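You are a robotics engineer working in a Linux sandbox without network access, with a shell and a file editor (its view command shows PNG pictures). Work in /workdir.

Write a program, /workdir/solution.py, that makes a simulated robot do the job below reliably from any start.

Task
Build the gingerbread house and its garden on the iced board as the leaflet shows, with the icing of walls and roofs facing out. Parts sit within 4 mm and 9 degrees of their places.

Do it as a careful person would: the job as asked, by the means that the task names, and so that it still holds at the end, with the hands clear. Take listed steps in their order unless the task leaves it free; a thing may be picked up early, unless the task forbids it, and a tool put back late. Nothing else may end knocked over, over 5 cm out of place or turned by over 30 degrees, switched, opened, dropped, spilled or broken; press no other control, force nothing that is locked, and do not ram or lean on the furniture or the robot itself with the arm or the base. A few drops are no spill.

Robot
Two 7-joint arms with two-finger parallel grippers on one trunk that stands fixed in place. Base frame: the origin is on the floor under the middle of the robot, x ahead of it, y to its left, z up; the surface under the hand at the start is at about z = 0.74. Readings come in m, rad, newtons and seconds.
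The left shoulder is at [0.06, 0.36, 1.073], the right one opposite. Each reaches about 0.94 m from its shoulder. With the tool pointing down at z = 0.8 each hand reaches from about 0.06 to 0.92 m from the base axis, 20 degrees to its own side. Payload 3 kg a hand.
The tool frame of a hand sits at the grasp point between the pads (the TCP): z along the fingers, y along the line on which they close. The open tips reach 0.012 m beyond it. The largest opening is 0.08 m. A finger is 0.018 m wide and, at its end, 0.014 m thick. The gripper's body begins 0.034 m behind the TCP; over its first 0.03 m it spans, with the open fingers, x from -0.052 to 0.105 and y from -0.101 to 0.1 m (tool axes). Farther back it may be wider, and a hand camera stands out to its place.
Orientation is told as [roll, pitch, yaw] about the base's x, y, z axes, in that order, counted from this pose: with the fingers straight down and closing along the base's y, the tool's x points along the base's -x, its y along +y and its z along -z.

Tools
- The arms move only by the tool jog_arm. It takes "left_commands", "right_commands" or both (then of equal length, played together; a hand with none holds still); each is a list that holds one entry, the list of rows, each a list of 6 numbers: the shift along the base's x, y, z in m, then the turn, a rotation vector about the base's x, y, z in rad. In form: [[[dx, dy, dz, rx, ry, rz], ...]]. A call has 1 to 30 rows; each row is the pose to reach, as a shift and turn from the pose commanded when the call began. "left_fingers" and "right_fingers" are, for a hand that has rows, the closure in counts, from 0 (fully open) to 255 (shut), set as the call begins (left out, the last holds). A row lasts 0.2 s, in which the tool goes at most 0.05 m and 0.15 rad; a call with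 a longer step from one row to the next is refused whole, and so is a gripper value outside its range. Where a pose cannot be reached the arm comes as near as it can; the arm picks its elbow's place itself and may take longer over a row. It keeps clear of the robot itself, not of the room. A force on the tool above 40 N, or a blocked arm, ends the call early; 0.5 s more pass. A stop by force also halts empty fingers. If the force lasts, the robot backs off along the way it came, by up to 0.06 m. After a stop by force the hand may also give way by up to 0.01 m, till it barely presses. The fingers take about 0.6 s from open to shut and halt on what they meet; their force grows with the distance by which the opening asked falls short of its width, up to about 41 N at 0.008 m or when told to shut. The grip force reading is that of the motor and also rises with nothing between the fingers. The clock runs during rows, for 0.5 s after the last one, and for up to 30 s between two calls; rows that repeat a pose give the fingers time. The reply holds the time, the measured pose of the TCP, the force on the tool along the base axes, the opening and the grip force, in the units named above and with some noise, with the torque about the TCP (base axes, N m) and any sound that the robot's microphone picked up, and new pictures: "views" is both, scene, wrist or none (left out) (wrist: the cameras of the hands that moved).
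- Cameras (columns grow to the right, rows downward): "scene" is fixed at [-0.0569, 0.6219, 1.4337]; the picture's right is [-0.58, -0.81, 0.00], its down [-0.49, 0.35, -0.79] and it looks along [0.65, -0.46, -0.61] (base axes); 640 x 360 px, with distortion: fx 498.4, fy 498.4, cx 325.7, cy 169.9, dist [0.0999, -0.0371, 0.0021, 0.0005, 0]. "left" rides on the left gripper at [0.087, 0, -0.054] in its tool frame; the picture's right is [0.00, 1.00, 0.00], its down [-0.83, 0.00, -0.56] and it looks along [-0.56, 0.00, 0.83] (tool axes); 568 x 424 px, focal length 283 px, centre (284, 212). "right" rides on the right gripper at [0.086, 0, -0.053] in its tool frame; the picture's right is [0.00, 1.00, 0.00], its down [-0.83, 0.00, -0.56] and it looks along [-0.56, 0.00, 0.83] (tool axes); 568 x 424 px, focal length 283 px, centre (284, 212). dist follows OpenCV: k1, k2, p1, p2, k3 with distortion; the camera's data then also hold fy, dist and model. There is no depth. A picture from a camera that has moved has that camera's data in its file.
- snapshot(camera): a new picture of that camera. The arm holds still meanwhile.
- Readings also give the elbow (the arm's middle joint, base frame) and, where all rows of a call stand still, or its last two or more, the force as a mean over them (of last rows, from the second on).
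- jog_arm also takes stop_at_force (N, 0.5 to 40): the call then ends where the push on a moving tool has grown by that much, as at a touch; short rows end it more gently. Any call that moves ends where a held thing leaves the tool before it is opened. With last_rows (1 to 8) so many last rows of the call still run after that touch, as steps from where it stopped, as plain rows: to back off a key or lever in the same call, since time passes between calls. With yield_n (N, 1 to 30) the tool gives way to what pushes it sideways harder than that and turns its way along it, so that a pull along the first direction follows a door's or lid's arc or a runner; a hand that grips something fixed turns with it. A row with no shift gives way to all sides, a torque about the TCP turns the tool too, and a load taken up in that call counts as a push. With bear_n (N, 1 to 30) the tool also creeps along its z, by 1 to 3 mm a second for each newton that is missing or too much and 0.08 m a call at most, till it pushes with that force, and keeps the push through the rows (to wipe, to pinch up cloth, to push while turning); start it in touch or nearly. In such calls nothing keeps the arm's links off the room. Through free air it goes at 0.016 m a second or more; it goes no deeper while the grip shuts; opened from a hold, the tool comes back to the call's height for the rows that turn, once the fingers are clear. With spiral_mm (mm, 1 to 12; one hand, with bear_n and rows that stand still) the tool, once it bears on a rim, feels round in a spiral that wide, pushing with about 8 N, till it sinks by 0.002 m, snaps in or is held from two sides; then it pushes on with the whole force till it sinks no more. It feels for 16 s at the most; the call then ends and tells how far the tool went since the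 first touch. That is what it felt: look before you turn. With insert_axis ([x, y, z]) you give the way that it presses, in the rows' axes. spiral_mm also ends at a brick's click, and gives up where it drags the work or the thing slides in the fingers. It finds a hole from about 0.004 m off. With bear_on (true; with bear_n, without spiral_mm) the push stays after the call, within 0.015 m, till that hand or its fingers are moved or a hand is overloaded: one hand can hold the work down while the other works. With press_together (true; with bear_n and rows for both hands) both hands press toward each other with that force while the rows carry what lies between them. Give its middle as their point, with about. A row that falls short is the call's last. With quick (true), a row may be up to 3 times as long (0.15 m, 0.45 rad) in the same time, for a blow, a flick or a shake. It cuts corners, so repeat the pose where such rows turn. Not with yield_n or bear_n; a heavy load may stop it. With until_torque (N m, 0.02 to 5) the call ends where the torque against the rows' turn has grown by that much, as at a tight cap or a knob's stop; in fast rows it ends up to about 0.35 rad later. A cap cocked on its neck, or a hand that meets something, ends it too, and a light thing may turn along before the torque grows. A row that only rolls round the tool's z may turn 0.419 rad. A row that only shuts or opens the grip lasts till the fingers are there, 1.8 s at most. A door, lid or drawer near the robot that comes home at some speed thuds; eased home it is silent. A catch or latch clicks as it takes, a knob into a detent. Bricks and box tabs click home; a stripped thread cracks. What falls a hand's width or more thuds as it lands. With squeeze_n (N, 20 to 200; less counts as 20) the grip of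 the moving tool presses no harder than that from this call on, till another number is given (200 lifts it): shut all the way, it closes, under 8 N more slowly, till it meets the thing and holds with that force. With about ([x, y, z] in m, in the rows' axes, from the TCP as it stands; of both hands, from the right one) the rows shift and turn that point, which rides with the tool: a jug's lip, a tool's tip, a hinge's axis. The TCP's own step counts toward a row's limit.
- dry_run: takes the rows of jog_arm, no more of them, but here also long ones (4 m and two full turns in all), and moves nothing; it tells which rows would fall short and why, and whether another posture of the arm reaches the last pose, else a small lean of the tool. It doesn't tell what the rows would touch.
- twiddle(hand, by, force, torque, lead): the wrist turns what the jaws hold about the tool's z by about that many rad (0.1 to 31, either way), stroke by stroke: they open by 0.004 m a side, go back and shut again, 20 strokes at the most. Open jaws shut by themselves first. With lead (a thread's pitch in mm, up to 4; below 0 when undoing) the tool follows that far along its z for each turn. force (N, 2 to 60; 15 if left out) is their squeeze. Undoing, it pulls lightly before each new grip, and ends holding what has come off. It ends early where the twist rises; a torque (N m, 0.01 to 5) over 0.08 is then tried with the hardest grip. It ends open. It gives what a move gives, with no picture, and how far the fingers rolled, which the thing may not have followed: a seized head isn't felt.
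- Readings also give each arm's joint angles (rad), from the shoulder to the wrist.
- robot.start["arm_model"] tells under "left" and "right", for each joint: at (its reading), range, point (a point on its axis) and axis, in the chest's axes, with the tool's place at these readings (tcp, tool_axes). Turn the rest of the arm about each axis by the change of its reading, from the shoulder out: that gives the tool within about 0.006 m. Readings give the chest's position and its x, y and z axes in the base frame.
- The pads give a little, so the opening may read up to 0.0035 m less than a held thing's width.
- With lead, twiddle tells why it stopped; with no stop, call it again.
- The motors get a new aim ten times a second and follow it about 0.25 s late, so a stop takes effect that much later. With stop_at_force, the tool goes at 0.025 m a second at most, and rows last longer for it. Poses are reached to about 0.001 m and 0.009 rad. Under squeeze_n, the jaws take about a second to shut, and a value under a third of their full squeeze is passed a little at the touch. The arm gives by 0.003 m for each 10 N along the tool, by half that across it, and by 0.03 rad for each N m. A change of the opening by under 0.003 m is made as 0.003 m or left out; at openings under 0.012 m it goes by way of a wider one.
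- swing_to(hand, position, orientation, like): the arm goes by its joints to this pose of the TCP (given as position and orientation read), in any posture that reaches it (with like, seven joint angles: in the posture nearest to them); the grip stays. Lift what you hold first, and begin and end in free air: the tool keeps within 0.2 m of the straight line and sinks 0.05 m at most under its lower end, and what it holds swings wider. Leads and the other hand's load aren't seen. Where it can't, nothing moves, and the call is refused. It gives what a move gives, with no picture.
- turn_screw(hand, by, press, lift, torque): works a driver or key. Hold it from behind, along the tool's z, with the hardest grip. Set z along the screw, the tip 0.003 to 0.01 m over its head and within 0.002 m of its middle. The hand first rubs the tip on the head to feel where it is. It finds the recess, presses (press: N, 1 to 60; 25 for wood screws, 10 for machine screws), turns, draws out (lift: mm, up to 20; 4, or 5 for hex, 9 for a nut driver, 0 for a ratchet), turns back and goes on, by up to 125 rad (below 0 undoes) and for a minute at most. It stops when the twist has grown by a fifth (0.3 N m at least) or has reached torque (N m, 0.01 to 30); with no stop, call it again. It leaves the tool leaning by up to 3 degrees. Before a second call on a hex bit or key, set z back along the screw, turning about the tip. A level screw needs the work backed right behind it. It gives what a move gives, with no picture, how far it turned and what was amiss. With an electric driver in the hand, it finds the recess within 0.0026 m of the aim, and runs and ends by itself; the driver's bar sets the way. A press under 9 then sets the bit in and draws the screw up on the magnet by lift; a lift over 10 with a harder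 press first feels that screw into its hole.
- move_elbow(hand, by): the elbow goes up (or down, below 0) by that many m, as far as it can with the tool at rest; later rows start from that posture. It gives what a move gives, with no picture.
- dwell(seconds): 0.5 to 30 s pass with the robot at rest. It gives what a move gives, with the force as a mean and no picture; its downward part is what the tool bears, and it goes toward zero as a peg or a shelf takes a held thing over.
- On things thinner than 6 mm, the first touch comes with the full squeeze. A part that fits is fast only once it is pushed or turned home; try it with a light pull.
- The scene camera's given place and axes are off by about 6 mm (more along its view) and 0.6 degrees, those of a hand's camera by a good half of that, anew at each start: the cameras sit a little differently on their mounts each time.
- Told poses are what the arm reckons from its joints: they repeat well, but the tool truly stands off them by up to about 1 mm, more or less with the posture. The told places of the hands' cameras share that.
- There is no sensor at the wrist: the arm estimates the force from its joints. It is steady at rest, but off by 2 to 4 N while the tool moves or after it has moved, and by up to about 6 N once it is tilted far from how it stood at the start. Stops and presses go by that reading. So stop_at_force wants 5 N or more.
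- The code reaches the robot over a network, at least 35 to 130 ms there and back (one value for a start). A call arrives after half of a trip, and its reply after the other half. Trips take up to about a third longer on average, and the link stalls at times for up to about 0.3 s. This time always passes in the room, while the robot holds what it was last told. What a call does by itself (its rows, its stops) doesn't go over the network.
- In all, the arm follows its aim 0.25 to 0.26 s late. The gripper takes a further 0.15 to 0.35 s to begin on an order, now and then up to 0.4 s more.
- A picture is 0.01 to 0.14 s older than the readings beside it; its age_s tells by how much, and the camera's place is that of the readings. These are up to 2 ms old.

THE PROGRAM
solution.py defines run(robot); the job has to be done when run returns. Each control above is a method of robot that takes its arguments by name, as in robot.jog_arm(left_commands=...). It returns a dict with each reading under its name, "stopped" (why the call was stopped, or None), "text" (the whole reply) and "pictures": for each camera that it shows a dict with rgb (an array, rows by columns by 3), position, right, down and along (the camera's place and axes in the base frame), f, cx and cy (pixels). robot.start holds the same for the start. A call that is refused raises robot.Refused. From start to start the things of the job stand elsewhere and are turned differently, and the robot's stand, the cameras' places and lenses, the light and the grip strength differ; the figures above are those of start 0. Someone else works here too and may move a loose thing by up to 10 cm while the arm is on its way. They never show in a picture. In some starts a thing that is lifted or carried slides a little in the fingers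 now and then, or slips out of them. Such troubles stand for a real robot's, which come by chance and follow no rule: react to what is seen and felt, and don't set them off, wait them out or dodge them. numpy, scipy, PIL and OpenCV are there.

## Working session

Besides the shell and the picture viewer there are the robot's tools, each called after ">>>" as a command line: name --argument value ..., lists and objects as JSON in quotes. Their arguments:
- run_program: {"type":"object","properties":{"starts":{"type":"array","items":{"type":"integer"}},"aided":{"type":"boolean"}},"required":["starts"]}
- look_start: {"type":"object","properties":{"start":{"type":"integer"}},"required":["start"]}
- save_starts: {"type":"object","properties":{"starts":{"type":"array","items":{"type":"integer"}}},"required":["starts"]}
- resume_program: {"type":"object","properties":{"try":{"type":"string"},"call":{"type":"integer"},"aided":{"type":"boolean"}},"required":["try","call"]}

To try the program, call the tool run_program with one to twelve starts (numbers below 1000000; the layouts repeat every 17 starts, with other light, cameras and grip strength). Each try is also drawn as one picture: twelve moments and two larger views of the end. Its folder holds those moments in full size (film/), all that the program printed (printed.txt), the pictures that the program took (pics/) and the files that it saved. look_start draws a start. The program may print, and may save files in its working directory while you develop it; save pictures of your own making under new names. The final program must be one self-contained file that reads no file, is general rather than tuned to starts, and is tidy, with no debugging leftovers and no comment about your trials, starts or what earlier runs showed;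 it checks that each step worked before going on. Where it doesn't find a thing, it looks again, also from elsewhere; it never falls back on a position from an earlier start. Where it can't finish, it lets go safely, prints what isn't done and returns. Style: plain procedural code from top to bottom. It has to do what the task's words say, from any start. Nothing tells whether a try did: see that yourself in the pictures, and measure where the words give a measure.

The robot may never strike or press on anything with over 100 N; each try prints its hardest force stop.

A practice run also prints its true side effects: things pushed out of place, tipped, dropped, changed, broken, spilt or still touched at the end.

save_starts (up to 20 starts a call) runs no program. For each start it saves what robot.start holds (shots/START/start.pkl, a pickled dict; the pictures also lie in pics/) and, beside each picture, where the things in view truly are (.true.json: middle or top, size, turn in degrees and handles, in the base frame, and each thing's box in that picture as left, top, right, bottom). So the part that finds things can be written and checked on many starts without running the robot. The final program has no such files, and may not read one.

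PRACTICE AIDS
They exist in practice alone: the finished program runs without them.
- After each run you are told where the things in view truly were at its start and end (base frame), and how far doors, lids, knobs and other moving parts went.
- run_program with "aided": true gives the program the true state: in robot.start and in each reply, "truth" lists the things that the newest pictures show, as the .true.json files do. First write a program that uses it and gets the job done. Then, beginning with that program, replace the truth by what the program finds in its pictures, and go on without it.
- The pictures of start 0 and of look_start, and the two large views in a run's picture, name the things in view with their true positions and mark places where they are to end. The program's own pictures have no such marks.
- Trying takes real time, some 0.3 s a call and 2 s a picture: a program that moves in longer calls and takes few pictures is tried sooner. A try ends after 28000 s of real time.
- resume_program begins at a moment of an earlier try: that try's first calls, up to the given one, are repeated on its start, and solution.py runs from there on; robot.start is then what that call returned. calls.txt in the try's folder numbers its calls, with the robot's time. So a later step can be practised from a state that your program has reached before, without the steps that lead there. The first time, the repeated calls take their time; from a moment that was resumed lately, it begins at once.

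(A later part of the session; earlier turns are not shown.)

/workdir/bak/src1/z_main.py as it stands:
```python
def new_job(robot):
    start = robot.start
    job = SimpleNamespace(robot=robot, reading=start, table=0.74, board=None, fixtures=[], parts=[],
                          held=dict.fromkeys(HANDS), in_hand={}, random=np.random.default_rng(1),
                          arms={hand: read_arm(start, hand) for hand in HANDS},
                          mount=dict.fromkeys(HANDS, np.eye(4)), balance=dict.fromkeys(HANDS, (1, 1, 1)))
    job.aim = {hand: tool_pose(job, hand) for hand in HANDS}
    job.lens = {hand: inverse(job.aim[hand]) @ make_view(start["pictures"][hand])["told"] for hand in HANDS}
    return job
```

```bash
cd /workdir && ls && wc -l src/*.py
```

```text
bak
build.py
cfg.py
dev.py
e1.py
e2.py
e3.py
e4.py
e5.py
e6.py
e7.py
ed.py
found0.pkl
found14.pkl
found3.pkl
found7.pkl
found9.pkl
geo.py
ks.py
lg.sh
lib0.py
lint.py
m1.py
m2.py
m3.py
m4.py
o1
o1.txt
o2
o2.txt
pics
rev_014_start0.pkl
rev_018_start104.pkl
runs
shots
solution.py
src
start0
t1.py
t10.py
t11.py
t12.py
t2.py
t20.py
t21.pkl
t21.py
t22.py
t23.py
t24.py
t25.py
t26.py
t27.py
t28.py
t29.py
t3.py
t30.py
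t31.py
t32.py
t33.py
t34.py
t35.py
t36.py
t37.py
t38.py
t4.py
t5.py
t6.py
t7.py
t8.py
t9.py
t_cal.py
t_col.py
tail_log.py
tail_survey.py
tt.py
v1.py
x_crush.py
   290 src/a_geometry.py
   160 src/b_kit.py
   208 src/c_vision.py
   377 src/d_arm.py
   200 src/e_board.py
   276 src/f_search.py
   365 src/g_plan.py
   121 src/h_corner.py
   151 src/i_track.py
   240 src/j_work.py
   181 src/z_main.py
  2569 total
```

```bash
cd /workdir && cat src/z_main.py && cat ks.py
```

```text
# ---------------------------------------------------------------------------------------------------
# The job
# ---------------------------------------------------------------------------------------------------

LEGS = 16                         # how many moves are spent on one step at the most


class Stuck(Trouble):
    """No move toward a step was found."""


def new_job(robot):
    """All that the program knows, at the start."""
    def each_hand(make):
        return {hand: make(hand) for hand in HANDS}

    start = robot.start
    job = SimpleNamespace(robot=robot, reading=start, random=np.random.default_rng(1), table=0.74,
                          board=None, leaflet=None, fixtures=[], stands=[], overview=[], doubts=[], watching=None,
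                          parts=[dict(kind=step["kind"], shape=SHAPES[step["kind"]], pose=None) for step in STEPS],
                          held=dict.fromkeys(HANDS), in_hand={}, width={}, sag={},
                          setbacks=each_hand(lambda hand: []), arms=each_hand(lambda hand: read_arm(start, hand)),
                          mount=dict.fromkeys(HANDS, np.eye(4)), offset=dict.fromkeys(HANDS, np.zeros(3)),
                          bias=dict.fromkeys(HANDS, np.zeros(3)), balance=dict.fromkeys(HANDS, (1, 1, 1)))
    job.aim = each_hand(lambda hand: tool_pose(job, hand))
    job.lens = each_hand(lambda hand: inverse(job.aim[hand]) @ make_view(start["pictures"][hand])["told"])
    return job


def goal_on_supports(job, step):
    """The step's goal, shifted toward where the parts that it rests on truly stand."""
    goal = job.board["pose"] @ step["pose"]
    mouth = goal[:3, 3] + step["rise"] * UP / 2
    offsets = [np.zeros(3)]
    for support in [each for each in STEPS if each["name"] in step["rests_on"]]:
        part = part_in_place(job, support)
        meant = nearest_twin(part["shape"], part["pose"], job.board["pose"] @ support["pose"])
        offsets += [carry(part["pose"] @ inverse(meant), mouth) - mouth] * 2
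    return shifted(goal, np.mean(offsets, 0) * (1, 1, 0))


def done_steps(job):
    """The parts that are in place on all that they need, by the names of their steps."""
    done = {}
    for step in STEPS:
        part = part_in_place(job, step)
        if part and step["needs"] <= set(done):
            done[step["name"]] = part
    return done


def ready_steps(job):
    """The steps that are not done, but could be."""
    done = set(done_steps(job))
    return [step for step in STEPS if step["name"] not in done and step["needs"] <= done]


def is_stray(job, part):
    """Whether a spare part lies on the board, but not next to a place that is ready for it."""
    return floor_height(job, middle_of(part)) > job.table and not any(
        misfit(part["shape"], part["pose"], job.board["pose"] @ step["pose"])[0] < 8 * MM
        for step in ready_steps(job) if step["kind"] == part["kind"])


def spare_parts(job):
    return [part for part in resting_parts(job) if not among(part, done_steps(job).values())]


def next_move(job, step):
    """The part to move for this step, and its stops. What lies astray on the board is cleared off first."""
    goal, spare = goal_on_supports(job, step), spare_parts(job)
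    held = [part for part in job.held.values() if part]
    strays = sorted((part for part in spare if is_stray(job, part)), key=lambda part: -middle_of(part)[2])
    fitting = sorted((part for part in spare if part["kind"] == step["kind"]),
                     key=lambda part: np.linalg.norm(middle_of(part) - goal[:3, 3]))
    if not held + strays + fitting:
        raise Stuck(f"no {step['kind']} was found")
    part = (held + strays + fitting)[0]
    if part["kind"] == step["kind"] and all(stray is part for stray in strays):
        return part, goal_stops(part["shape"], goal, step["rise"])
    return part, waiting_stops(job, part, surroundings(job, [part]))


def look_after(job, part, lost):
    """Looks over the place where the part was last, once the hands are empty."""
    place = np.r_[middle_of(part)[:2], floor_height(job, middle_of(part)) + 0.02]
    if lost:
        part["pose"] = None
    find_parts(job, [place])


def make_room(job, part, stops):
    """Where no way leads to the stops: sets a neighbour aside, or brings the part out into the open."""
    other, plan = clearing_plan(job, part, stops, spare_parts(job))
    if plan:
        return carry_out(job, other, plan)
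    if all_holds(job, grips_of(part["shape"]), stops, surroundings(job, [part])):
        plan = rough_plan(job, part)
        if plan:
            return carry_out(job, part, plan) and look_after(job, part, True)
        plan = pushing_plan(job, part)
        if plan:
            push(job, part, plan)
            return look_after(job, part, True)
    look_after(job, part, False)
    raise Stuck(f"no way was found to move the {part['kind']}")


def carry_out(job, part, plan):
    """Moves the part by the plan, and gives whether that went well. If something may have moved, it looks again."""
    try:
        move_part(job, part, plan)
    except Trouble as trouble:
        print(trouble)
        if not (isinstance(trouble, Blocked) or any(job.held.values())):
            look_after(job, part, isinstance(trouble, Dropped))
        return False
    return True


def work_on(job, step):
    """One move toward the step."""
    if missing_parts(job) and not any(job.held.values()):
        find_parts(job, [job.board["pose"][:3, 3]])
    part, stops = next_move(job, step)
    plan = find_plan(job, part, stops)
    if plan:
        carry_out(job, part, plan)
    elif any(job.held.values()):
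        empty_hands(job)
        look_after(job, part, True)
    else:
        make_room(job, part, stops)


def empty_hands(job):
    for hand in HANDS:
        if job.held[hand]:
            set_down(job, hand)


def clear_hands(job):
    for hand in HANDS + HANDS[:1]:
        park(job, hand)


def build(job):
    """Works through the leaflet's steps in their order, and goes back to any that has come undone."""
    legs = dict.fromkeys([step["name"] for step in STEPS], 0)
    looked_over = False
    while True:
        steps = [step for step in ready_steps(job) if legs[step["name"]] < LEGS]
        try:
            if job.doubts:
                find_parts(job, [job.doubts.pop(0)])
            elif steps:
                legs[steps[0]["name"]] += 1
                looked_over = False
                work_on(job, steps[0])
            elif looked_over:
                return
            else:
                looked_over = True
                looks = (-80, 35), (-25, 35), (10, 70)
                glance_over(job, look_around(job, job.board["pose"][:3, 3] + 0.03 * UP, looks, 0.26), 0.4)
        except Trouble as trouble:
            print(trouble)
            if isinstance(trouble, Stuck):
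                legs[steps[0]["name"]] += 4


def run(robot):
    job = new_job(robot)
    for stages in ((survey, build), (empty_hands,), (clear_hands,)):
        try:
            for stage in stages:
                stage(job)
        except Trouble as trouble:
            print(trouble)
    undone = [step["name"] for step in STEPS if not (job.board and step["name"] in done_steps(job))]
    print("Not done: " + ", ".join(undone) if undone else "The house and its garden are built.")
# kinematic drop test: python ks.py first last [kinds]
exec(open('/workdir/dev.py').read())
import sys,os,traceback
V=int(os.environ.get('V',0))
BASES=['014_start0','014_start9','014_start14','014_start22','014_start36','018_start104']+os.environ.get('B','').split()
class Fake:
    Refused=KeyError
    def __init__(s,job): s.job=job;s.cmd=dict(job.aim);s.w=dict.fromkeys(HANDS,0);s.r=dict(job.reading,stopped=None);s.t=0
    def setp(s,h,T,J):
        s.r[h+'_position']=T[:3,3]-s.job.bias[h];s.r[h+'_orientation']=Rotation.from_matrix(T[:3,:3]@FINGERS_DOWN).as_euler('xyz');s.r[h+'_joint angles']=J
    def jog_arm(s,**k):
        h='left' if 'left_commands' in k else 'right';c=s.cmd[h];J=np.array(s.r[h+'_joint angles']);rows=np.array(k[h+'_commands'][0]);s.t+=.2*len(rows)+.7
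        for r in rows[np.unique(np.linspace(len(rows)-1,0,max(1,int(np.linalg.norm(rows[-1]*(30,30,30,4,4,4))))).astype(int))]:
            T=frame((turn(*r[3:])@c)[:3,:3],c[:3,3]+r[:3]);J2,cost=solve_joints(s.job.arms[h],T[None],J[None],'ranges')
            if not np.isfinite(cost[0]): break
            J=J2[0];s.cmd[h]=T;s.setp(h,T,J)
        if h+'_fingers' in k: s.r[h+'_opening']=max(.08*(1-k[h+'_fingers']/255),s.w[h]);s.r[h+'_grasp_force']=5
        return dict(s.r)
    def dry_run(s,**k): return dict(text='')
    def swing_to(s,hand,like,**k): s.r[hand+'_joint angles']=like;return dict(s.r)
def take_view(job,hand): job.robot.t+=1;return {}
def in_scene(job,v,w=()): return v
def on_board(job,v): return dict(sag=np.zeros(3))
def tracked_fit(job,shape,pose,*a): return SimpleNamespace(pose=pose,sureness=1,evidence=100,colour=1)
def glance_over(*a): pass
def look_after(job,part,lost):
    if lost:
        T=part['pose'];rests=RESTS[1:3] if part['shape']['plate'] or part['kind']=='roof' else RESTS
        part['pose']=settled(job,part['shape'],settle(job,part,middle_of(part)[:2],job.random,T[:3,:3]))
def find_parts(job,p): pass
EV=[]
def wrap(name,before=None,after=None):
    f=globals()[name]
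    def g(*a,**k):
        if before: before(*a,**k)
        r=f(*a,**k)
        if after: after(r,*a,**k)
        return r
    globals()[name]=g
wrap('close_on',lambda job,part,hold,tool:job.robot.w.__setitem__(hold.hand,hold.width))
wrap('let_go',lambda job,hand,*a:job.robot.w.__setitem__(hand,0))
def _m(job,part,P):
    EV.append(('' if part is PART[0] else part['kind']+':')+P.first.hand[0]+f'{P.first.width*1e3:.0f}'+('>put' if P.last and floor_height(job,P.last.stop.pose[:3,3])>job.table else '>rest' if P.last else '>rough' if hasattr(P.first,'rough') else '>meet')+(f"(g{min(h.gap for h in(P.first,P.last) if hasattr(h,'gap'))*1e3:.0f})" if hasattr(P.first,'gap') else ''))
    if V: print(desc(P.first) if hasattr(P.first,'stop') else '',P.last and desc(P.last))
wrap('move_part',_m)
wrap('push',lambda *a:EV.append('push'));wrap('set_down',lambda *a:EV.append('setdown'))
_p=print
def print(*a,**k): EV.append('!'+str(a[0])[:40]) if a and isinstance(a[0],Trouble) else _p(*a,**k)
PART=[None]
def settle(job,part,xy,rng,R0=None):
    sh=part['shape'];P=np.vstack([carry(t['pose'],t['shape']['skin']) for t in standing_things(job) if t is not part]);H=np.full((400,400),job.table,np.float32)
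    ij=np.rint((P[:,:2]-xy)/.002+200).astype(int);ok=((ij>=0)&(ij<400)).all(1);np.maximum.at(H,tuple(ij[ok].T),P[ok,2]);H=cv2.dilate(H,np.ones((2,2),np.uint8))
    S=sh['skin'][::3]-sh['middle'];R=(turn(z=rng.uniform(0,6.28))@RESTS[rng.choice([1,2] if sh['plate'] or part['kind']=='roof' else 6)])[:3,:3];R=R if R0 is None else R0;xy0=xy;xy=xy.copy()
    def z(R,xy):
        p=S@R.T;ij=np.clip(np.rint((p[:,:2]+xy-xy0)/.002+200).astype(int),0,399);return (H[tuple(ij.T)]-p[:,2]).max()
    b=z(R,xy)
    for sc in np.geomspace(.3,.005,500):
        R2=turn(*rng.normal(0,sc,2),0)[:3,:3]@R;xy2=xy+rng.normal(0,sc*.004,2);c=z(R2,xy2)
        if c<b-2e-5: R,b,xy=R2,c,xy2
    return frame(R,np.r_[xy,b])@shift(*-sh['middle'])
def setup(seed,kinds=None):
    rng=np.random.default_rng(seed);base=BASES[rng.integers(len(BASES))]
    job,_,d=load(base,os.path.basename(sorted(glob.glob(f'runs/{base}/d*_plan.pkl'))[0])[1:-4]);job.setbacks={h:[] for h in HANDS}
    n=rng.choice([i for i,s in enumerate(STEPS) if not kinds or any(k in s['kind'] for k in kinds)])
    for i,st in enumerate(STEPS):
        goal=job.board['pose']@st['pose']
        part=min([p for p in job.parts if p['kind']==st['kind'] and 'done' not in p],key=lambda p:np.linalg.norm((p['pose']-goal)[:3,3]-(0,np.sign(st['pose'][1,3]),0)))
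        if part['shape']['plate']: job.stands.append(shift(*part['pose'][:2,3],job.table+RACK_FLOOR)@turn(z=heading_of(part['pose'])))
        if i==n: break
        part['pose']=goal;part['done']=1
    if not os.environ.get('NODROP'):
        xy=part['pose'][:2,3]+rng.uniform(0,1)*(goal-part['pose'])[:2,3]+rng.normal(0,.03,2);part['pose']=settled(job,part['shape'],settle(job,part,xy,rng))
    job.robot=Fake(job);PART[0]=part
    return job,part,st,base
if __name__=='__main__':
  seeds=range(int(sys.argv[1]),int(sys.argv[2])) if sys.argv[1].isdigit() else map(int,sys.argv[2].split(','))
  for seed in seeds:
    job,part,st,base=setup(seed,sys.argv[3].split(',') if len(sys.argv)>3 else None);EV.clear();t=time.time();m=carry(inverse(job.board['pose']),middle_of(part))*1e3
    tilt=np.degrees(np.arccos(min(1,np.abs(part['pose'][2,:3]).max())))
    for leg in range(8):
        if st['name'] in done_steps(job): break
        try: work_on(job,st)
        except Stuck as e: EV.append('STUCK');break
        except Trouble as e: EV.append('!'+str(e)[:40])
        except Exception: _p(traceback.format_exc());break
    _p(seed,base[9:],'OK  ' if st['name'] in done_steps(job) else 'FAIL',st['name'],m.round().astype(int),f't{tilt:.0f}',*EV,f'{time.time()-t:.0f}s',flush=True)
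```

```bash
cd /workdir && cat src/g_plan.py src/h_corner.py
```

```text
# ---------------------------------------------------------------------------------------------------
# Choosing grips. A grip is the tool's pose in the part's frame. A stop is a pose of the part in which
# it is taken up or let go. A hold is a hand with a grip, at a stop.
# ---------------------------------------------------------------------------------------------------

STAND_OFF = 55 * MM               # how far back along the fingers a hand waits and looks before it grips
SPARE = 12 * MM                   # how much wider than the part the fingers open to take it
RELEASE = 7 * MM                  # and to let it go
HOVER = 20 * MM                   # how far a carried part stays above the height from which it goes straight down
AWKWARD = 6                       # the cost from which a part is rather set down and taken anew
PAD = np.stack(np.meshgrid(np.linspace(-8, 8, 7), 0, np.linspace(-9, 9, 7)), -1).reshape(-1, 3) * MM


def tool_frames(closing):
    """The tool's rotations that close along this line, one for each way of coming at it."""
    first = unit(np.cross(closing, (0, 1, 0) if abs(closing[1]) < 0.9 else (1, 0, 0)))
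    for angle in np.arange(0, 360, 15) * DEG:
        z = np.cos(angle) * first + np.sin(angle) * np.cross(closing, first)
        for y in (closing, -closing):
            yield np.c_[np.cross(y, z), y, z]


def face_grips(shape):
    """Grips on a plate's two faces, with their widths and costs."""
    solid = shape["solids"][0]
    for rotation in tool_frames(np.array([0.0, 1.0, 0.0])):
        local = (shape["skin"] - shape["middle"]) @ rotation
        for side in np.arange(-7, 8) * 9 * MM:
            strip = local[np.abs(local[:, 0] - side) < 6 * MM, 2]
            for depth in (2, 7, 13, 20) if len(strip) else ():
                grip = frame(rotation, shape["middle"] + rotation @ (side, 0, strip.min() + depth * MM))
                cover = np.mean(outline_distance(solid, carry(grip, PAD)) < 0)
                if cover > 0.4:
                    yield grip, 6 * MM, 1.5 * (1 - cover) ** 2 + 0.025 * max(13 - depth, 0) + 10 * abs(grip[0, 3])


def pinch_grips(shape):
    """Grips on the shape's pinches, with their widths and costs."""
    for a, b in np.array(shape["pinches"]) * MM:
        on_rim = abs(a[1]) < MM and shape["box"][1, 1] < 4 * MM
        for rotation in tool_frames(unit(b - a)):
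            depths = [(0, 3), (0, -1), (0, -4.5)] + [(-5, -5), (5, -5)] * (not on_rim)
            if on_rim and abs(rotation[1, 2]) > 0.6:
                slant = rotation[1, 0] * np.sign(rotation[1, 2])
                lowest = 10.5 * abs(rotation[1, 2]) + 9 * abs(slant)
                side = -6 * np.sign(slant) * (abs(slant) > 0.1)
                depths.append((side, (2.1 - lowest - side * slant) / abs(rotation[1, 2])))
            for side, depth in depths:
                grip = frame(rotation, (a + b) / 2 + rotation @ (side, 0, depth) * MM)
                lever = np.linalg.norm(np.cross((a + b) / 2 - shape["middle"], rotation[:, 1]))
                yield grip, np.linalg.norm(b - a), 0.8 * on_rim + 0.07 * (3 - depth) + 0.05 * abs(side) + 6 * lever


def pad_width(shape, grip):
    """How wide the shape is between the pads."""
    local = carry(inverse(grip), shape["skin"])
    return np.ptp(local[(np.abs(local[:, ::2]) < (9 * MM, 10 * MM)).all(1), 1])


def only_pads_touch(shape, grip, width):
    """Whether the hand can come into this grip, and touches the shape there with its pads only."""
    own = gather(-1, [(shape["skin"], 0)])
    return (boxes_clearance(own, grip @ shift(z=1.2 * MM), hand_boxes(width + 2 * MM), MM) > 0.25 * MM
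            and boxes_clearance(own, grip @ shift(z=-12 * MM), hand_boxes(width + SPARE), 2 * MM) > MM)


def grips_of(shape):
    """All grips in which the shape sits squarely between the pads."""
    if "grips" not in shape:
        options = list(pinch_grips(shape)) + (list(face_grips(shape)) if shape["plate"] else [])
        shape["grips"] = [SimpleNamespace(grip=grip, width=pad_width(shape, grip) if "soft" in shape else width, cost=cost)
                          for grip, width, cost in options if only_pads_touch(shape, grip, width)]
    return shape["grips"]


def make_stop(pose, rise, spare, cost=0, up=UP, drag=(0, 0, 0)):
    return SimpleNamespace(pose=pose, rise=rise, up=up, lift=(rise + HOVER) * up, spare=spare, cost=cost, drag=drag)


def source_stops(job, part):
    """The poses in which the resting part can be taken. An upright plate may be tipped a little by the fingers."""
    pose, shape = part["pose"], part["shape"]
    rise = max([10 * MM] + [each["rise"] for each in STEPS if each["kind"] == part["kind"]
                            and np.linalg.norm((job.board["pose"] @ each["pose"] - pose)[:2, 3]) < 0.03])
    if is_round(shape):
        pose = pose @ turn(z=np.arctan2(-pose[2, 0], pose[2, 1]))
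        return [make_stop(pose @ twin, rise, SPARE) for twin in shape["twins"]]
    if not (shape["plate"] and pose[2, 2] > 0.93 and pose[2, 3] < job.table + BOARD_HEIGHT - 4 * MM):
        return [make_stop(pose, rise, SPARE)]
    lean = np.arctan2(pose[2, 1], pose[2, 2])
    stops = []
    for angle in np.array([0, -5, 5, -9, 9]) * DEG:
        tipped, change = pose @ turn(x=angle - lean), abs(angle - lean)
        spare = SPARE + 2 * change * shape["box"][1, 2]
        stops.append(make_stop(tipped, rise, spare, 0.1 * abs(angle) / DEG + 0.02 * change / DEG, tipped[:3, 2]))
    return stops


def dragged_stops(job, part, around):
    """The poses to which a closing finger can slide a part that lies free, and in which it is then taken."""
    shape, stops = part["shape"], []
    lines = np.unique(np.round([unit(np.subtract(b, a)) for a, b in shape["pinches"]], 3), axis=0)
    for stop in source_stops(job, part) if not is_racked(job, part) else ():
        for line in [line for line in lines @ stop.pose[:3, :3].T if abs(line[2]) < 0.1]:
            for length in np.array([-24, -12, 12, 24]) * MM:
                drag = length * unit(line * (1, 1, 0))
                pose = shifted(stop.pose, drag)
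                if boxes_clearance(around, shifted(pose, 2 * MM * UP), shape["box"][None]) > 1 * MM:
                    stops.append(make_stop(pose, stop.rise, SPARE + 2 * abs(length), 50 * abs(length), drag=drag))
    return stops


def goal_stops(shape, goal, rise):
    """The poses in which the part may be let go at its goal. A gumdrop may fall the last bit into its hole."""
    falls = (0, 2.5 * MM, 5 * MM) if is_round(shape) else (0,)
    return [make_stop(shifted(goal @ twin, fall * UP), rise - fall, RELEASE, 100 * fall + (k > 0 and shape["plate"]))
            for k, twin in enumerate(shape["twins"]) for fall in falls]


def table_spots(job, count):
    """Random places on the table, to both sides of the board."""
    spots = job.random.uniform((-0.14, 0.18, -BOARD_HEIGHT), (0.05, 0.45, -BOARD_HEIGHT), (count, 3))
    spots[::2, 1] *= -1
    return carry(job.board["pose"], spots)


def waiting_stops(job, part, around):
    """Free places off the board where the part can wait: for a plate, where plates stood in the racks."""
    shape = part["shape"]
    if shape["plate"]:
        poses = [stand @ shift(x=along * MM) @ facing for stand in job.stands for along in (0, -12, 12)
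                 for facing in (np.eye(4), ABOUT_FACE)]
        body = shape["box"][None] + ((0, 0, 10 * MM), (0, 0, 0))
        return [make_stop(pose, 8 * MM, RELEASE) for pose in poses
                if boxes_clearance(without_floor(around), pose, body) > 1.5 * MM][:60]
    rest = shape["rests"][0] @ shift(*-shape["middle"])
    poses = np.array([shift(*spot) @ turn(z=job.random.uniform(-np.pi, np.pi)) @ rest for spot in table_spots(job, 120)])
    poses[:, 2, 3] += job.table - lowest_corner(shape, poses)
    costs = [crowding(around, pose, shape) for pose in poses]
    return [make_stop(poses[k], 0, RELEASE, costs[k]) for k in np.argsort(costs)[:40] if costs[k] < 0.75]


def crowding(around, pose, shape):
    """From 0, for a shape in the open, to 1, for one that touches something."""
    return 1 - boxes_clearance(without_floor(around), pose, shape["box"][None], 60 * MM) / (60 * MM)


def without_floor(around):
    return SimpleNamespace(**{**vars(around), "table": -1})


def room_taken(job, hold, shape):
    """Points with margins that mark the room which a hold needs for its hand, its arm and its part."""
    arm, stop = job.arms[hold.hand], hold.stop
    tool = stop.pose @ hold.grip
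    tools = np.array([tool, shifted(tool, stop.lift), tool @ shift(z=-STAND_OFF)])
    balls = link_balls(arm, solve_joints(arm, tools, np.tile(hold.joints, (3, 1)))[0])
    groups = [group for pose in tools for group in hand_points(pose, hold.width + stop.spare)]
    return groups + [(carry(shifted(stop.pose, stop.lift), shape["skin"]), 15 * MM), (balls.reshape(-1, 3), LINK_RADIUS)]


def near(around, point, radius):
    keep = np.linalg.norm(around.points - point, axis=1) < radius + around.margins
    keep[0] = True
    return SimpleNamespace(points=around.points[keep], margins=around.margins[keep], table=around.table, slabs=around.slabs)


def stop_clearance(around, tool, width, stop):
    """The hand's clearance where it takes or leaves a part: on its way in and out, and while it lifts the part."""
    wide, shut = hand_boxes(width + stop.spare), hand_boxes(width)
    tests = [(tool @ shift(z=-back), wide) for back in (0, 12 * MM, 30 * MM, STAND_OFF)]
    tests += [(tool, hand_boxes(width + spare)) for spare in np.arange(SPARE, stop.spare - SPARE, 2 * SPARE)]
    tests += [(shifted(tool, stop.lift * share), shut) for share in (0.25, 0.6, 1)]
    least = np.inf
    for pose, boxes in tests:
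        least = min(least, boxes_clearance(around, pose, boxes, 8 * MM))
        if least < -MM:
            break
    return least


def holds_at(job, hand, grips, stops, around, needed=0.6 * MM):
    """For each of the grips that serves at one of the stops, the best such hold, under the grip's number."""
    if not grips or not stops:
        return {}
    tools = (np.array([stop.pose for stop in stops])[:, None] @ np.array([each.grip for each in grips])).reshape(-1, 4, 4)
    at, number = np.divmod(np.arange(len(tools)), len(grips))
    corners = placed_points(tools, box_corners(hand_boxes(0)))
    askew = np.linalg.norm(np.cross(np.array([stop.drag for stop in stops])[at], tools[:, :3, 1]), axis=1)
    opening = np.array([each.width for each in grips])[number] + np.array([stop.spare for stop in stops])[at]
    keep = np.flatnonzero((tools[:, 2, 2] < 0.1) & (corners[..., 2] > floor_height(job, corners) + needed).all(1)
                          & (askew < 2 * MM) & (opening < FULL_OPENING + SPARE / 2))
    cost, joints = np.full(len(tools), np.inf), np.zeros((len(tools), 7))
    joints[keep], strain = solve_joints(job.arms[hand], tools[keep])
    cost[keep] = np.array([stop.cost for stop in stops])[at[keep]] + 0.6 * strain + 0.7 * (1 + tools[keep, 2, 2])
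    for moved in (tools @ shift(z=-STAND_OFF), shifted(tools, np.array([stop.lift for stop in stops])[at])):
        keep = np.flatnonzero(np.isfinite(cost))
        cost[keep] += 0.1 * solve_joints(job.arms[hand], moved[keep], joints[keep])[1]
    cost += setbacks_at(job, hand, tools, 15 * MM)
    zones = [near(around, stop.pose[:3, 3], 0.35) for stop in stops]
    balls = link_balls(job.arms[hand], joints)
    holds, tried = {}, np.zeros(len(grips), int)
    for k in np.argsort(cost)[:np.isfinite(cost).sum()]:
        g, stop = number[k], stops[at[k]]
        if g in holds and (cost[k] + grips[g].cost > holds[g].cost or tried[g] > 4):
            continue
        gap = stop_clearance(zones[at[k]], tools[k], grips[g].width, stop)
        if gap > needed and links_clearance(zones[at[k]], balls[k]) > 5 * MM:
            tried[g] += 1
            total = cost[k] + grips[g].cost + 1.5 * (1 - gap / (8 * MM)) ** 3
            if g not in holds or total < holds[g].cost:
                holds[g] = SimpleNamespace(hand=hand, grip=grips[g].grip, width=grips[g].width, cost=total, stop=stop,
                                           joints=joints[k], gap=gap)
    return holds


def all_holds(job, grips, stops, around):
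    return [hold for hand in HANDS for hold in holds_at(job, hand, grips, stops, around).values()]


def first_holds(job, part, around):
    """The holds in which the resting part can be taken."""
    grips = grips_of(part["shape"])
    return (all_holds(job, grips, source_stops(job, part), around)
            or all_holds(job, grips, dragged_stops(job, part, around), around))


def hands_fit_together(giver, taker):
    """Whether both hands have room on the part, also while the one comes and the other goes."""
    if giver.grip[:3, 2] @ taker.grip[:3, 2] > 0.6:
        return False
    for still, moving in ((giver, taker), (taker, giver)):
        around = gather(-1, hand_points(still.grip, still.width + SPARE))
        boxes = hand_boxes(moving.width + SPARE)
        for back, needed in ((0, 3 * MM), (0.02, 3 * MM), (STAND_OFF, HANDS_APART + 3 * MM)):
            if boxes_clearance(around, moving.grip @ shift(z=-back), boxes, needed) < needed:
                return False
    return True


def find_meeting(job, part, giver, taker, around):
    """A pose of the part, low over a free place, at which it can pass from one hold to the other."""
    if not hands_fit_together(giver, taker):
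        return None
    shape, count = part["shape"], 6000
    poses = np.tile(np.eye(4), (count, 1, 1))
    poses[:, :3, :3] = Rotation.from_quat(job.random.normal(size=(count, 4))).as_matrix()
    spots = carry(job.board["pose"], job.random.uniform((-0.11, -0.32, 0.04), (0, 0.32, 0.24), (count, 3)))
    poses = shifted(poses, spots) @ shift(*-shape["middle"])
    fingers = {hold.hand: (poses @ hold.grip)[:, :3, 2] for hold in (giver, taker)}
    keep = (np.maximum(fingers["left"][:, 2], fingers["right"][:, 2]) < 0.25) & (fingers["left"][:, 1] < fingers["right"][:, 1])
    poses, spots = poses[keep], spots[keep]
    standing = around.points[around.points[:, 2] > job.table + BOARD_HEIGHT + 4 * MM][::20]
    crowd = np.exp(-np.sum((spots[:, None, :2] - standing[:, :2]) ** 2, 2) / 0.07 ** 2).max(1, initial=0)
    cost, balls = 4 * (spots[:, 2] - job.table) + crowd, {}
    for hold in (giver, taker):
        joints, strain = solve_joints(job.arms[hold.hand], poses @ hold.grip)
        cost += strain + 0.3 * (1 + fingers[hold.hand][keep, 2])
        cost += 0.3 * solve_joints(job.arms[hold.hand], poses @ hold.grip @ shift(z=-STAND_OFF), joints)[1]
        balls[hold.hand] = link_balls(job.arms[hold.hand], joints)
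    for k in np.argsort(cost)[:min(np.isfinite(cost).sum(), 60)]:
        gaps = [boxes_clearance(around, poses[k], shape["box"][None])]
        for hold, other in ((giver, taker), (taker, giver)):
            tool = poses[k] @ hold.grip
            arm = gather(job.table, [(balls[other.hand][k], LINK_RADIUS + 20 * MM)])
            for zone in (around, arm):
                gaps += [boxes_clearance(zone, tool @ shift(z=-back), hand_boxes(FULL_OPENING)) for back in (0, STAND_OFF)]
                gaps.append(links_clearance(zone, balls[hold.hand][k]))
        if min(gaps) > 20 * MM:
            return poses[k]
    return None


def varied(holds, count):
    """For each hand, that many of its cheapest holds that differ clearly from each other."""
    kept = {hand: [] for hand in HANDS}
    for hold in sorted(holds, key=lambda each: each.cost):
        own = kept[hold.hand]
        if len(own) < count and not any((np.abs(other.grip - hold.grip)[:3] < (0.3, 0.3, 0.3, 14 * MM)).all() for other in own):
            own.append(hold)
    return kept["left"] + kept["right"]


def carrying(job, starts, stops, around, needed=0.6 * MM):
    """The cheapest plan in which one of the holds takes the part to one of the stops, or None."""
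    plans = []
    for hand in HANDS:
        own = [hold for hold in starts if hold.hand == hand]
        for number, last in holds_at(job, hand, own, stops, around, needed).items():
            plans.append(SimpleNamespace(first=own[number], last=last, cost=last.cost))
    return min(plans, key=lambda plan: plan.cost, default=None)


def by_way_of_a_rest(job, part, starts, ends, around):
    """The cheapest plan that sets the part down where one of the last holds can take it up, or None."""
    plans = []
    for stop in waiting_stops(job, part, around):
        plan = carrying(job, starts, [stop], around)
        again = plan and carrying(job, ends, source_stops(job, dict(part, pose=stop.pose)), around, 2 * MM)
        if again:
            plans.append((plan.cost + again.cost, plan))
    return min(plans, key=lambda pair: pair[0])[1] if plans else None


def by_passing(job, part, starts, ends, around):
    """The cheapest plan that passes the part from one of the first holds to one of the last, or None."""
    pairs = sorted(((a, b) for a in starts for b in ends if a.hand != b.hand), key=lambda pair: pair[0].cost + pair[1].cost)
    for giver, taker in pairs:
        meeting = find_meeting(job, part, giver, taker, around)
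        if meeting is not None:
            return SimpleNamespace(first=giver, last=None, taker=taker, meeting=meeting)
    return None


def by_passing_twice(job, part, starts, ends, around):
    """A plan that passes the part to a hold from which it can be passed back to one of the last holds, or None."""
    for hand in HANDS:
        givers, takers = [[hold for hold in holds if hold.hand == hand][:12] for holds in (starts, ends)]
        between = [SimpleNamespace(hand=OTHER[hand], **vars(each)) for each in grips_of(part["shape"])]
        for middle in varied(between, 200) if givers and takers else ():
            if any(hands_fit_together(giver, middle) for giver in givers) and by_passing(job, part, [middle], takers, around):
                plan = by_passing(job, part, givers, [middle], around)
                if plan:
                    return plan
    return None


def find_plan(job, part, stops, without=()):
    """The next leg of the part's way to one of the stops: a first hold, and a last hold or a meeting of the hands."""
    around = surroundings(job, [part, *without])
    grips = grips_of(part["shape"])
    starts = [SimpleNamespace(hand=hand, grip=inverse(job.in_hand[hand]), width=job.width[hand], cost=0)
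              for hand in HANDS if job.held[hand] is part]
    needed = -0.5 * MM if starts else 0.6 * MM
    starts = starts or first_holds(job, part, around)
    direct = carrying(job, starts, stops, around, needed)
    if not starts or not stops or (direct and direct.cost < AWKWARD):
        return direct
    ends = varied(all_holds(job, grips, stops, around), 40)
    starts = varied(starts, 25)
    return (by_way_of_a_rest(job, part, starts, ends, around) or direct or by_passing(job, part, starts, ends, around)
            or by_passing_twice(job, part, starts, ends, around))


def clearing_plan(job, part, stops, spare):
    """Where spare parts are in the part's way: one of them, and a plan that sets it aside. Else None twice."""
    places = np.array([middle_of(part)] + [stop.pose[:3, 3] for stop in stops[:1]])
    others = sorted(((np.linalg.norm(places - middle_of(other), axis=1).min(), k) for k, other in enumerate(spare)
                     if other is not part))
    others = [spare[k] for distance, k in others[:5] if distance < 0.25]
    for count in range(1, len(others) + 1):
        plan = find_plan(job, part, stops, others[:count])
        if plan is None:
            continue
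        room = [group for hold in (plan.first, plan.last) if hasattr(hold, "stop")
                for group in room_taken(job, hold, part["shape"])]
        room = gather(-1, room)
        for other in sorted(others[:count], key=lambda each: boxes_clearance(room, each["pose"], each["shape"]["box"][None])):
            aside = [stop for stop in waiting_stops(job, other, surroundings(job, [other]))
                     if boxes_clearance(room, stop.pose, other["shape"]["box"][None]) > 10 * MM
                     and gap_between(stop.pose, other["pose"])[0] > 0.03]
            plan = find_plan(job, other, aside)
            if plan:
                return other, plan
    return None, None
# ---------------------------------------------------------------------------------------------------
# Getting at a part that lies in a corner, or leans on something
# ---------------------------------------------------------------------------------------------------

def leaning_tools(job, count, lean):
    """Random rotations of the tool, with the fingers down but for a lean of about that much."""
    tools = np.tile(np.eye(4), (count, 1, 1))
    leans = Rotation.from_rotvec(job.random.normal(0, lean, (count, 3)) * (1, 1, 0))
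    headings = Rotation.from_euler("z", job.random.uniform(0, 2 * np.pi, (count, 1)))
    tools[:, :3, :3] = (leans * headings).as_matrix() @ FINGERS_DOWN
    return tools


def rough_grip(job, part, points, tool):
    """The grip of the tool once it is centred on the part's points and clear of the floor, if that would hold."""
    for count in range(3):
        local = carry(inverse(tool), points)
        inset = np.minimum(9 * MM - np.abs(local[:, 0]), 10 * MM - np.abs(local[:, 2]))
        if np.sum(inset > 2 * MM) < 4:
            return None
        low, high = local[inset > 0, 1].min(), local[inset > 0, 1].max()
        tool = tool @ shift(y=(low + high) / 2)
        tips = carry(tool, box_corners(hand_boxes(high - low + SPARE)[[0, 3]]))
        lack = (floor_height(job, tips) + 1.5 * MM - tips[:, 2]).max()
        if lack <= 0 or count == 2:
            break
        tool = shifted(tool, (lack + 0.1 * MM) * UP)
    width, grip = high - low, inverse(part["pose"]) @ tool
    slope = max(reach[inset > -2 * MM].max() - reach[inset > 2 * MM].max() for reach in (local[:, 1], -local[:, 1]))
    one, other = [local[(inset > 0) & (np.abs(local[:, 1] - end) < 0.7 * MM), ::2] for end in (low, high)]
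    slant = np.linalg.norm(one[:, None] - other, axis=2).min() / max(width, MM)
    if 5 * MM < width < 74 * MM and slope < 2.3 * MM and slant < 0.45 and only_pads_touch(part["shape"], grip, width):
        lever = np.linalg.norm(carry(inverse(grip), part["shape"]["middle"])[::2])
        shallow = max(one[:, 1].min(), other[:, 1].min(), 4 * MM) - 4 * MM
        return SimpleNamespace(grip=grip, width=width, cost=3 * slant + 400 * slope + 25 * lever + 250 * shallow)
    return None


def rough_plan(job, part):
    """A plan that gets the part up somehow, to lay it down in the open, or None."""
    points = carry(part["pose"], np.vstack([part["shape"]["edges"][::2, :3], part["shape"]["skin"]]))
    around, holds = surroundings(job, [part]), []
    stops = [make_stop(part["pose"], 10 * MM, spare, cost) for spare, cost in ((SPARE, 0), (6 * MM, 1))]
    for _ in range(5):
        tools = leaning_tools(job, 6000, 0.35)
        tools[:, :3, 3] = job.random.choice(points, len(tools)) - tools[:, :3, 2] * job.random.uniform(0, 7 * MM, (len(tools), 1))
        grips = [grip for grip in (rough_grip(job, part, points, tool) for tool in tools) if grip]
        holds += all_holds(job, grips, stops, around)
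        if len(holds) > 20:
            break
    if not holds:
        return None
    return SimpleNamespace(first=SimpleNamespace(rough=True, **vars(min(holds, key=lambda hold: hold.cost))), last=None)


def laying_poses(job, hand):
    """Poses of the tool in which its load is just over a free spot of the table, the best for it to lie in first."""
    shape, around = job.held[hand]["shape"], surroundings(job, other_than=hand)
    boxes, tools = hand_boxes(job.width[hand] + SPARE), leaning_tools(job, 4000, 0.5)
    tools = shifted(tools, table_spots(job, len(tools)) - (tools @ job.in_hand[hand] @ shift(*shape["middle"]))[:, :3, 3])
    load, lowest = lowest_corner(shape, tools @ job.in_hand[hand]), placed_points(tools, box_corners(boxes))[..., 2].min(1)
    fall = np.maximum(load - lowest + 2 * MM, 0)
    tools[:, 2, 3] += job.table + fall - load
    poses = tools @ job.in_hand[hand]
    tilt = np.arccos(np.clip(np.max([poses[:, 2, :3] @ rest[2, :3] for rest in shape["rests"]], 0), -1, 1))
    joints, strain = solve_joints(job.arms[hand], tools)
    cost = 2 * tilt + 150 * fall + strain + np.linalg.norm(tools[:, :2, 3] - job.aim[hand][:2, 3], axis=1)
    balls = link_balls(job.arms[hand], joints)
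    free = [(cost[k] + 3 * crowding(around, poses[k], shape), k) for k in np.argsort(cost)[:400] if np.isfinite(cost[k])
            and all(boxes_clearance(without_floor(around), tools[k] @ shift(z=-back), boxes) > 8 * MM for back in (0, STAND_OFF))
            and links_clearance(around, balls[k]) > 10 * MM]
    return [tools[k] for _, k in sorted(free)[:12]]


def pushing_ways(job, part, around):
    """The free ways by which the part can slide. Those after which it is easiest to take come first."""
    shape, ways = part["shape"], []
    skin = carry(part["pose"], shape["skin"][::2])
    loose = KDTree(np.vstack([carry(thing["pose"], thing["shape"]["skin"])
                              for thing in [job.leaflet] + resting_parts(job) if thing is not part]))
    for way in [length * turn(z=angle * DEG)[:3, 0] for length in (0.035, 0.06) for angle in range(0, 360, 30)]:
        moved = dict(part, pose=shifted(part["pose"], way))
        ahead, out = middle_of(moved)[:2] - job.board["pose"][:2, 3]
        gaps = [loose.query(skin + share * way)[0].min() for share in np.linspace(0, 1.1, 12)]
        blocked = np.diff([intrusion(job, shape, each["pose"], [part]) for each in (part, moved)])[0] > 0.01
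        if ahead > -0.15 and abs(out) < 0.5 and min(gaps) > min(gaps[0] - MM, 3 * MM) and not blocked:
            ways.append((len(all_holds(job, grips_of(shape), source_stops(job, moved), around)) + gaps[-1], way))
    return [way for _, way in sorted(ways, key=lambda pair: -pair[0])]


def fingers_behind(job, part, way, opening):
    """Poses of the tool with one finger's tip low down behind the part."""
    tools, middle, forth = leaning_tools(job, 3000, 0.27), middle_of(part), unit(way)
    skin, floor = carry(part["pose"], part["shape"]["skin"]), floor_height(job, middle)
    tip, other = [placed_points(tools, box_corners(box[None])) for box in hand_boxes(opening)[[0, 3]]]
    both = np.concatenate([tip, other], 1)
    front = tip if opening else both
    places = middle - front.mean(1)
    places += np.outer((skin @ forth).min() - 5 * MM - places @ forth - (front @ forth).max(1), forth)
    places[:, 2] = floor + 2.5 * MM - both[..., 2].min(1)
    return shifted(tools, places)[tip[..., 2].min(1) - both[..., 2].min(1) < min(0.15 * np.ptp(skin[:, 2]), 5 * MM)]


def pushing_plan(job, part):
    """How a finger can slide a part out of a corner in which it cannot be taken, or None."""
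    around, whole = [near(surroundings(job, without), middle_of(part), 0.4) for without in ([part], [])]
    back = shift(z=-STAND_OFF)
    hand = min(HANDS, key=lambda each: np.linalg.norm(job.arms[each]["points"][0] - middle_of(part)))
    for way, opening in product(pushing_ways(job, part, around), (0, FULL_OPENING)):
        starts, stroke = fingers_behind(job, part, way, opening), way + 5 * MM * unit(way)
        joints, cost = solve_joints(job.arms[hand], starts)
        for moved in (starts @ back, shifted(starts, stroke), shifted(starts, stroke) @ back):
            cost += solve_joints(job.arms[hand], moved, joints)[1]
        balls = link_balls(job.arms[hand], joints)
        for k in np.argsort(cost)[:np.isfinite(cost).sum()]:
            tests = [(whole, starts[k] @ shift(z=-share * STAND_OFF)) for share in (0, 0.5, 1)]
            tests += [(around, shifted(starts[k], share * stroke) @ last) for share in (0.5, 1) for last in (np.eye(4), back)]
            if (all(boxes_clearance(zone, tool, hand_boxes(opening), 5 * MM) > 0.5 * MM for zone, tool in tests)
                    and links_clearance(around, balls[k]) > 10 * MM):
                return SimpleNamespace(hand=hand, opening=opening, start=starts[k], stroke=stroke)
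    return None
```

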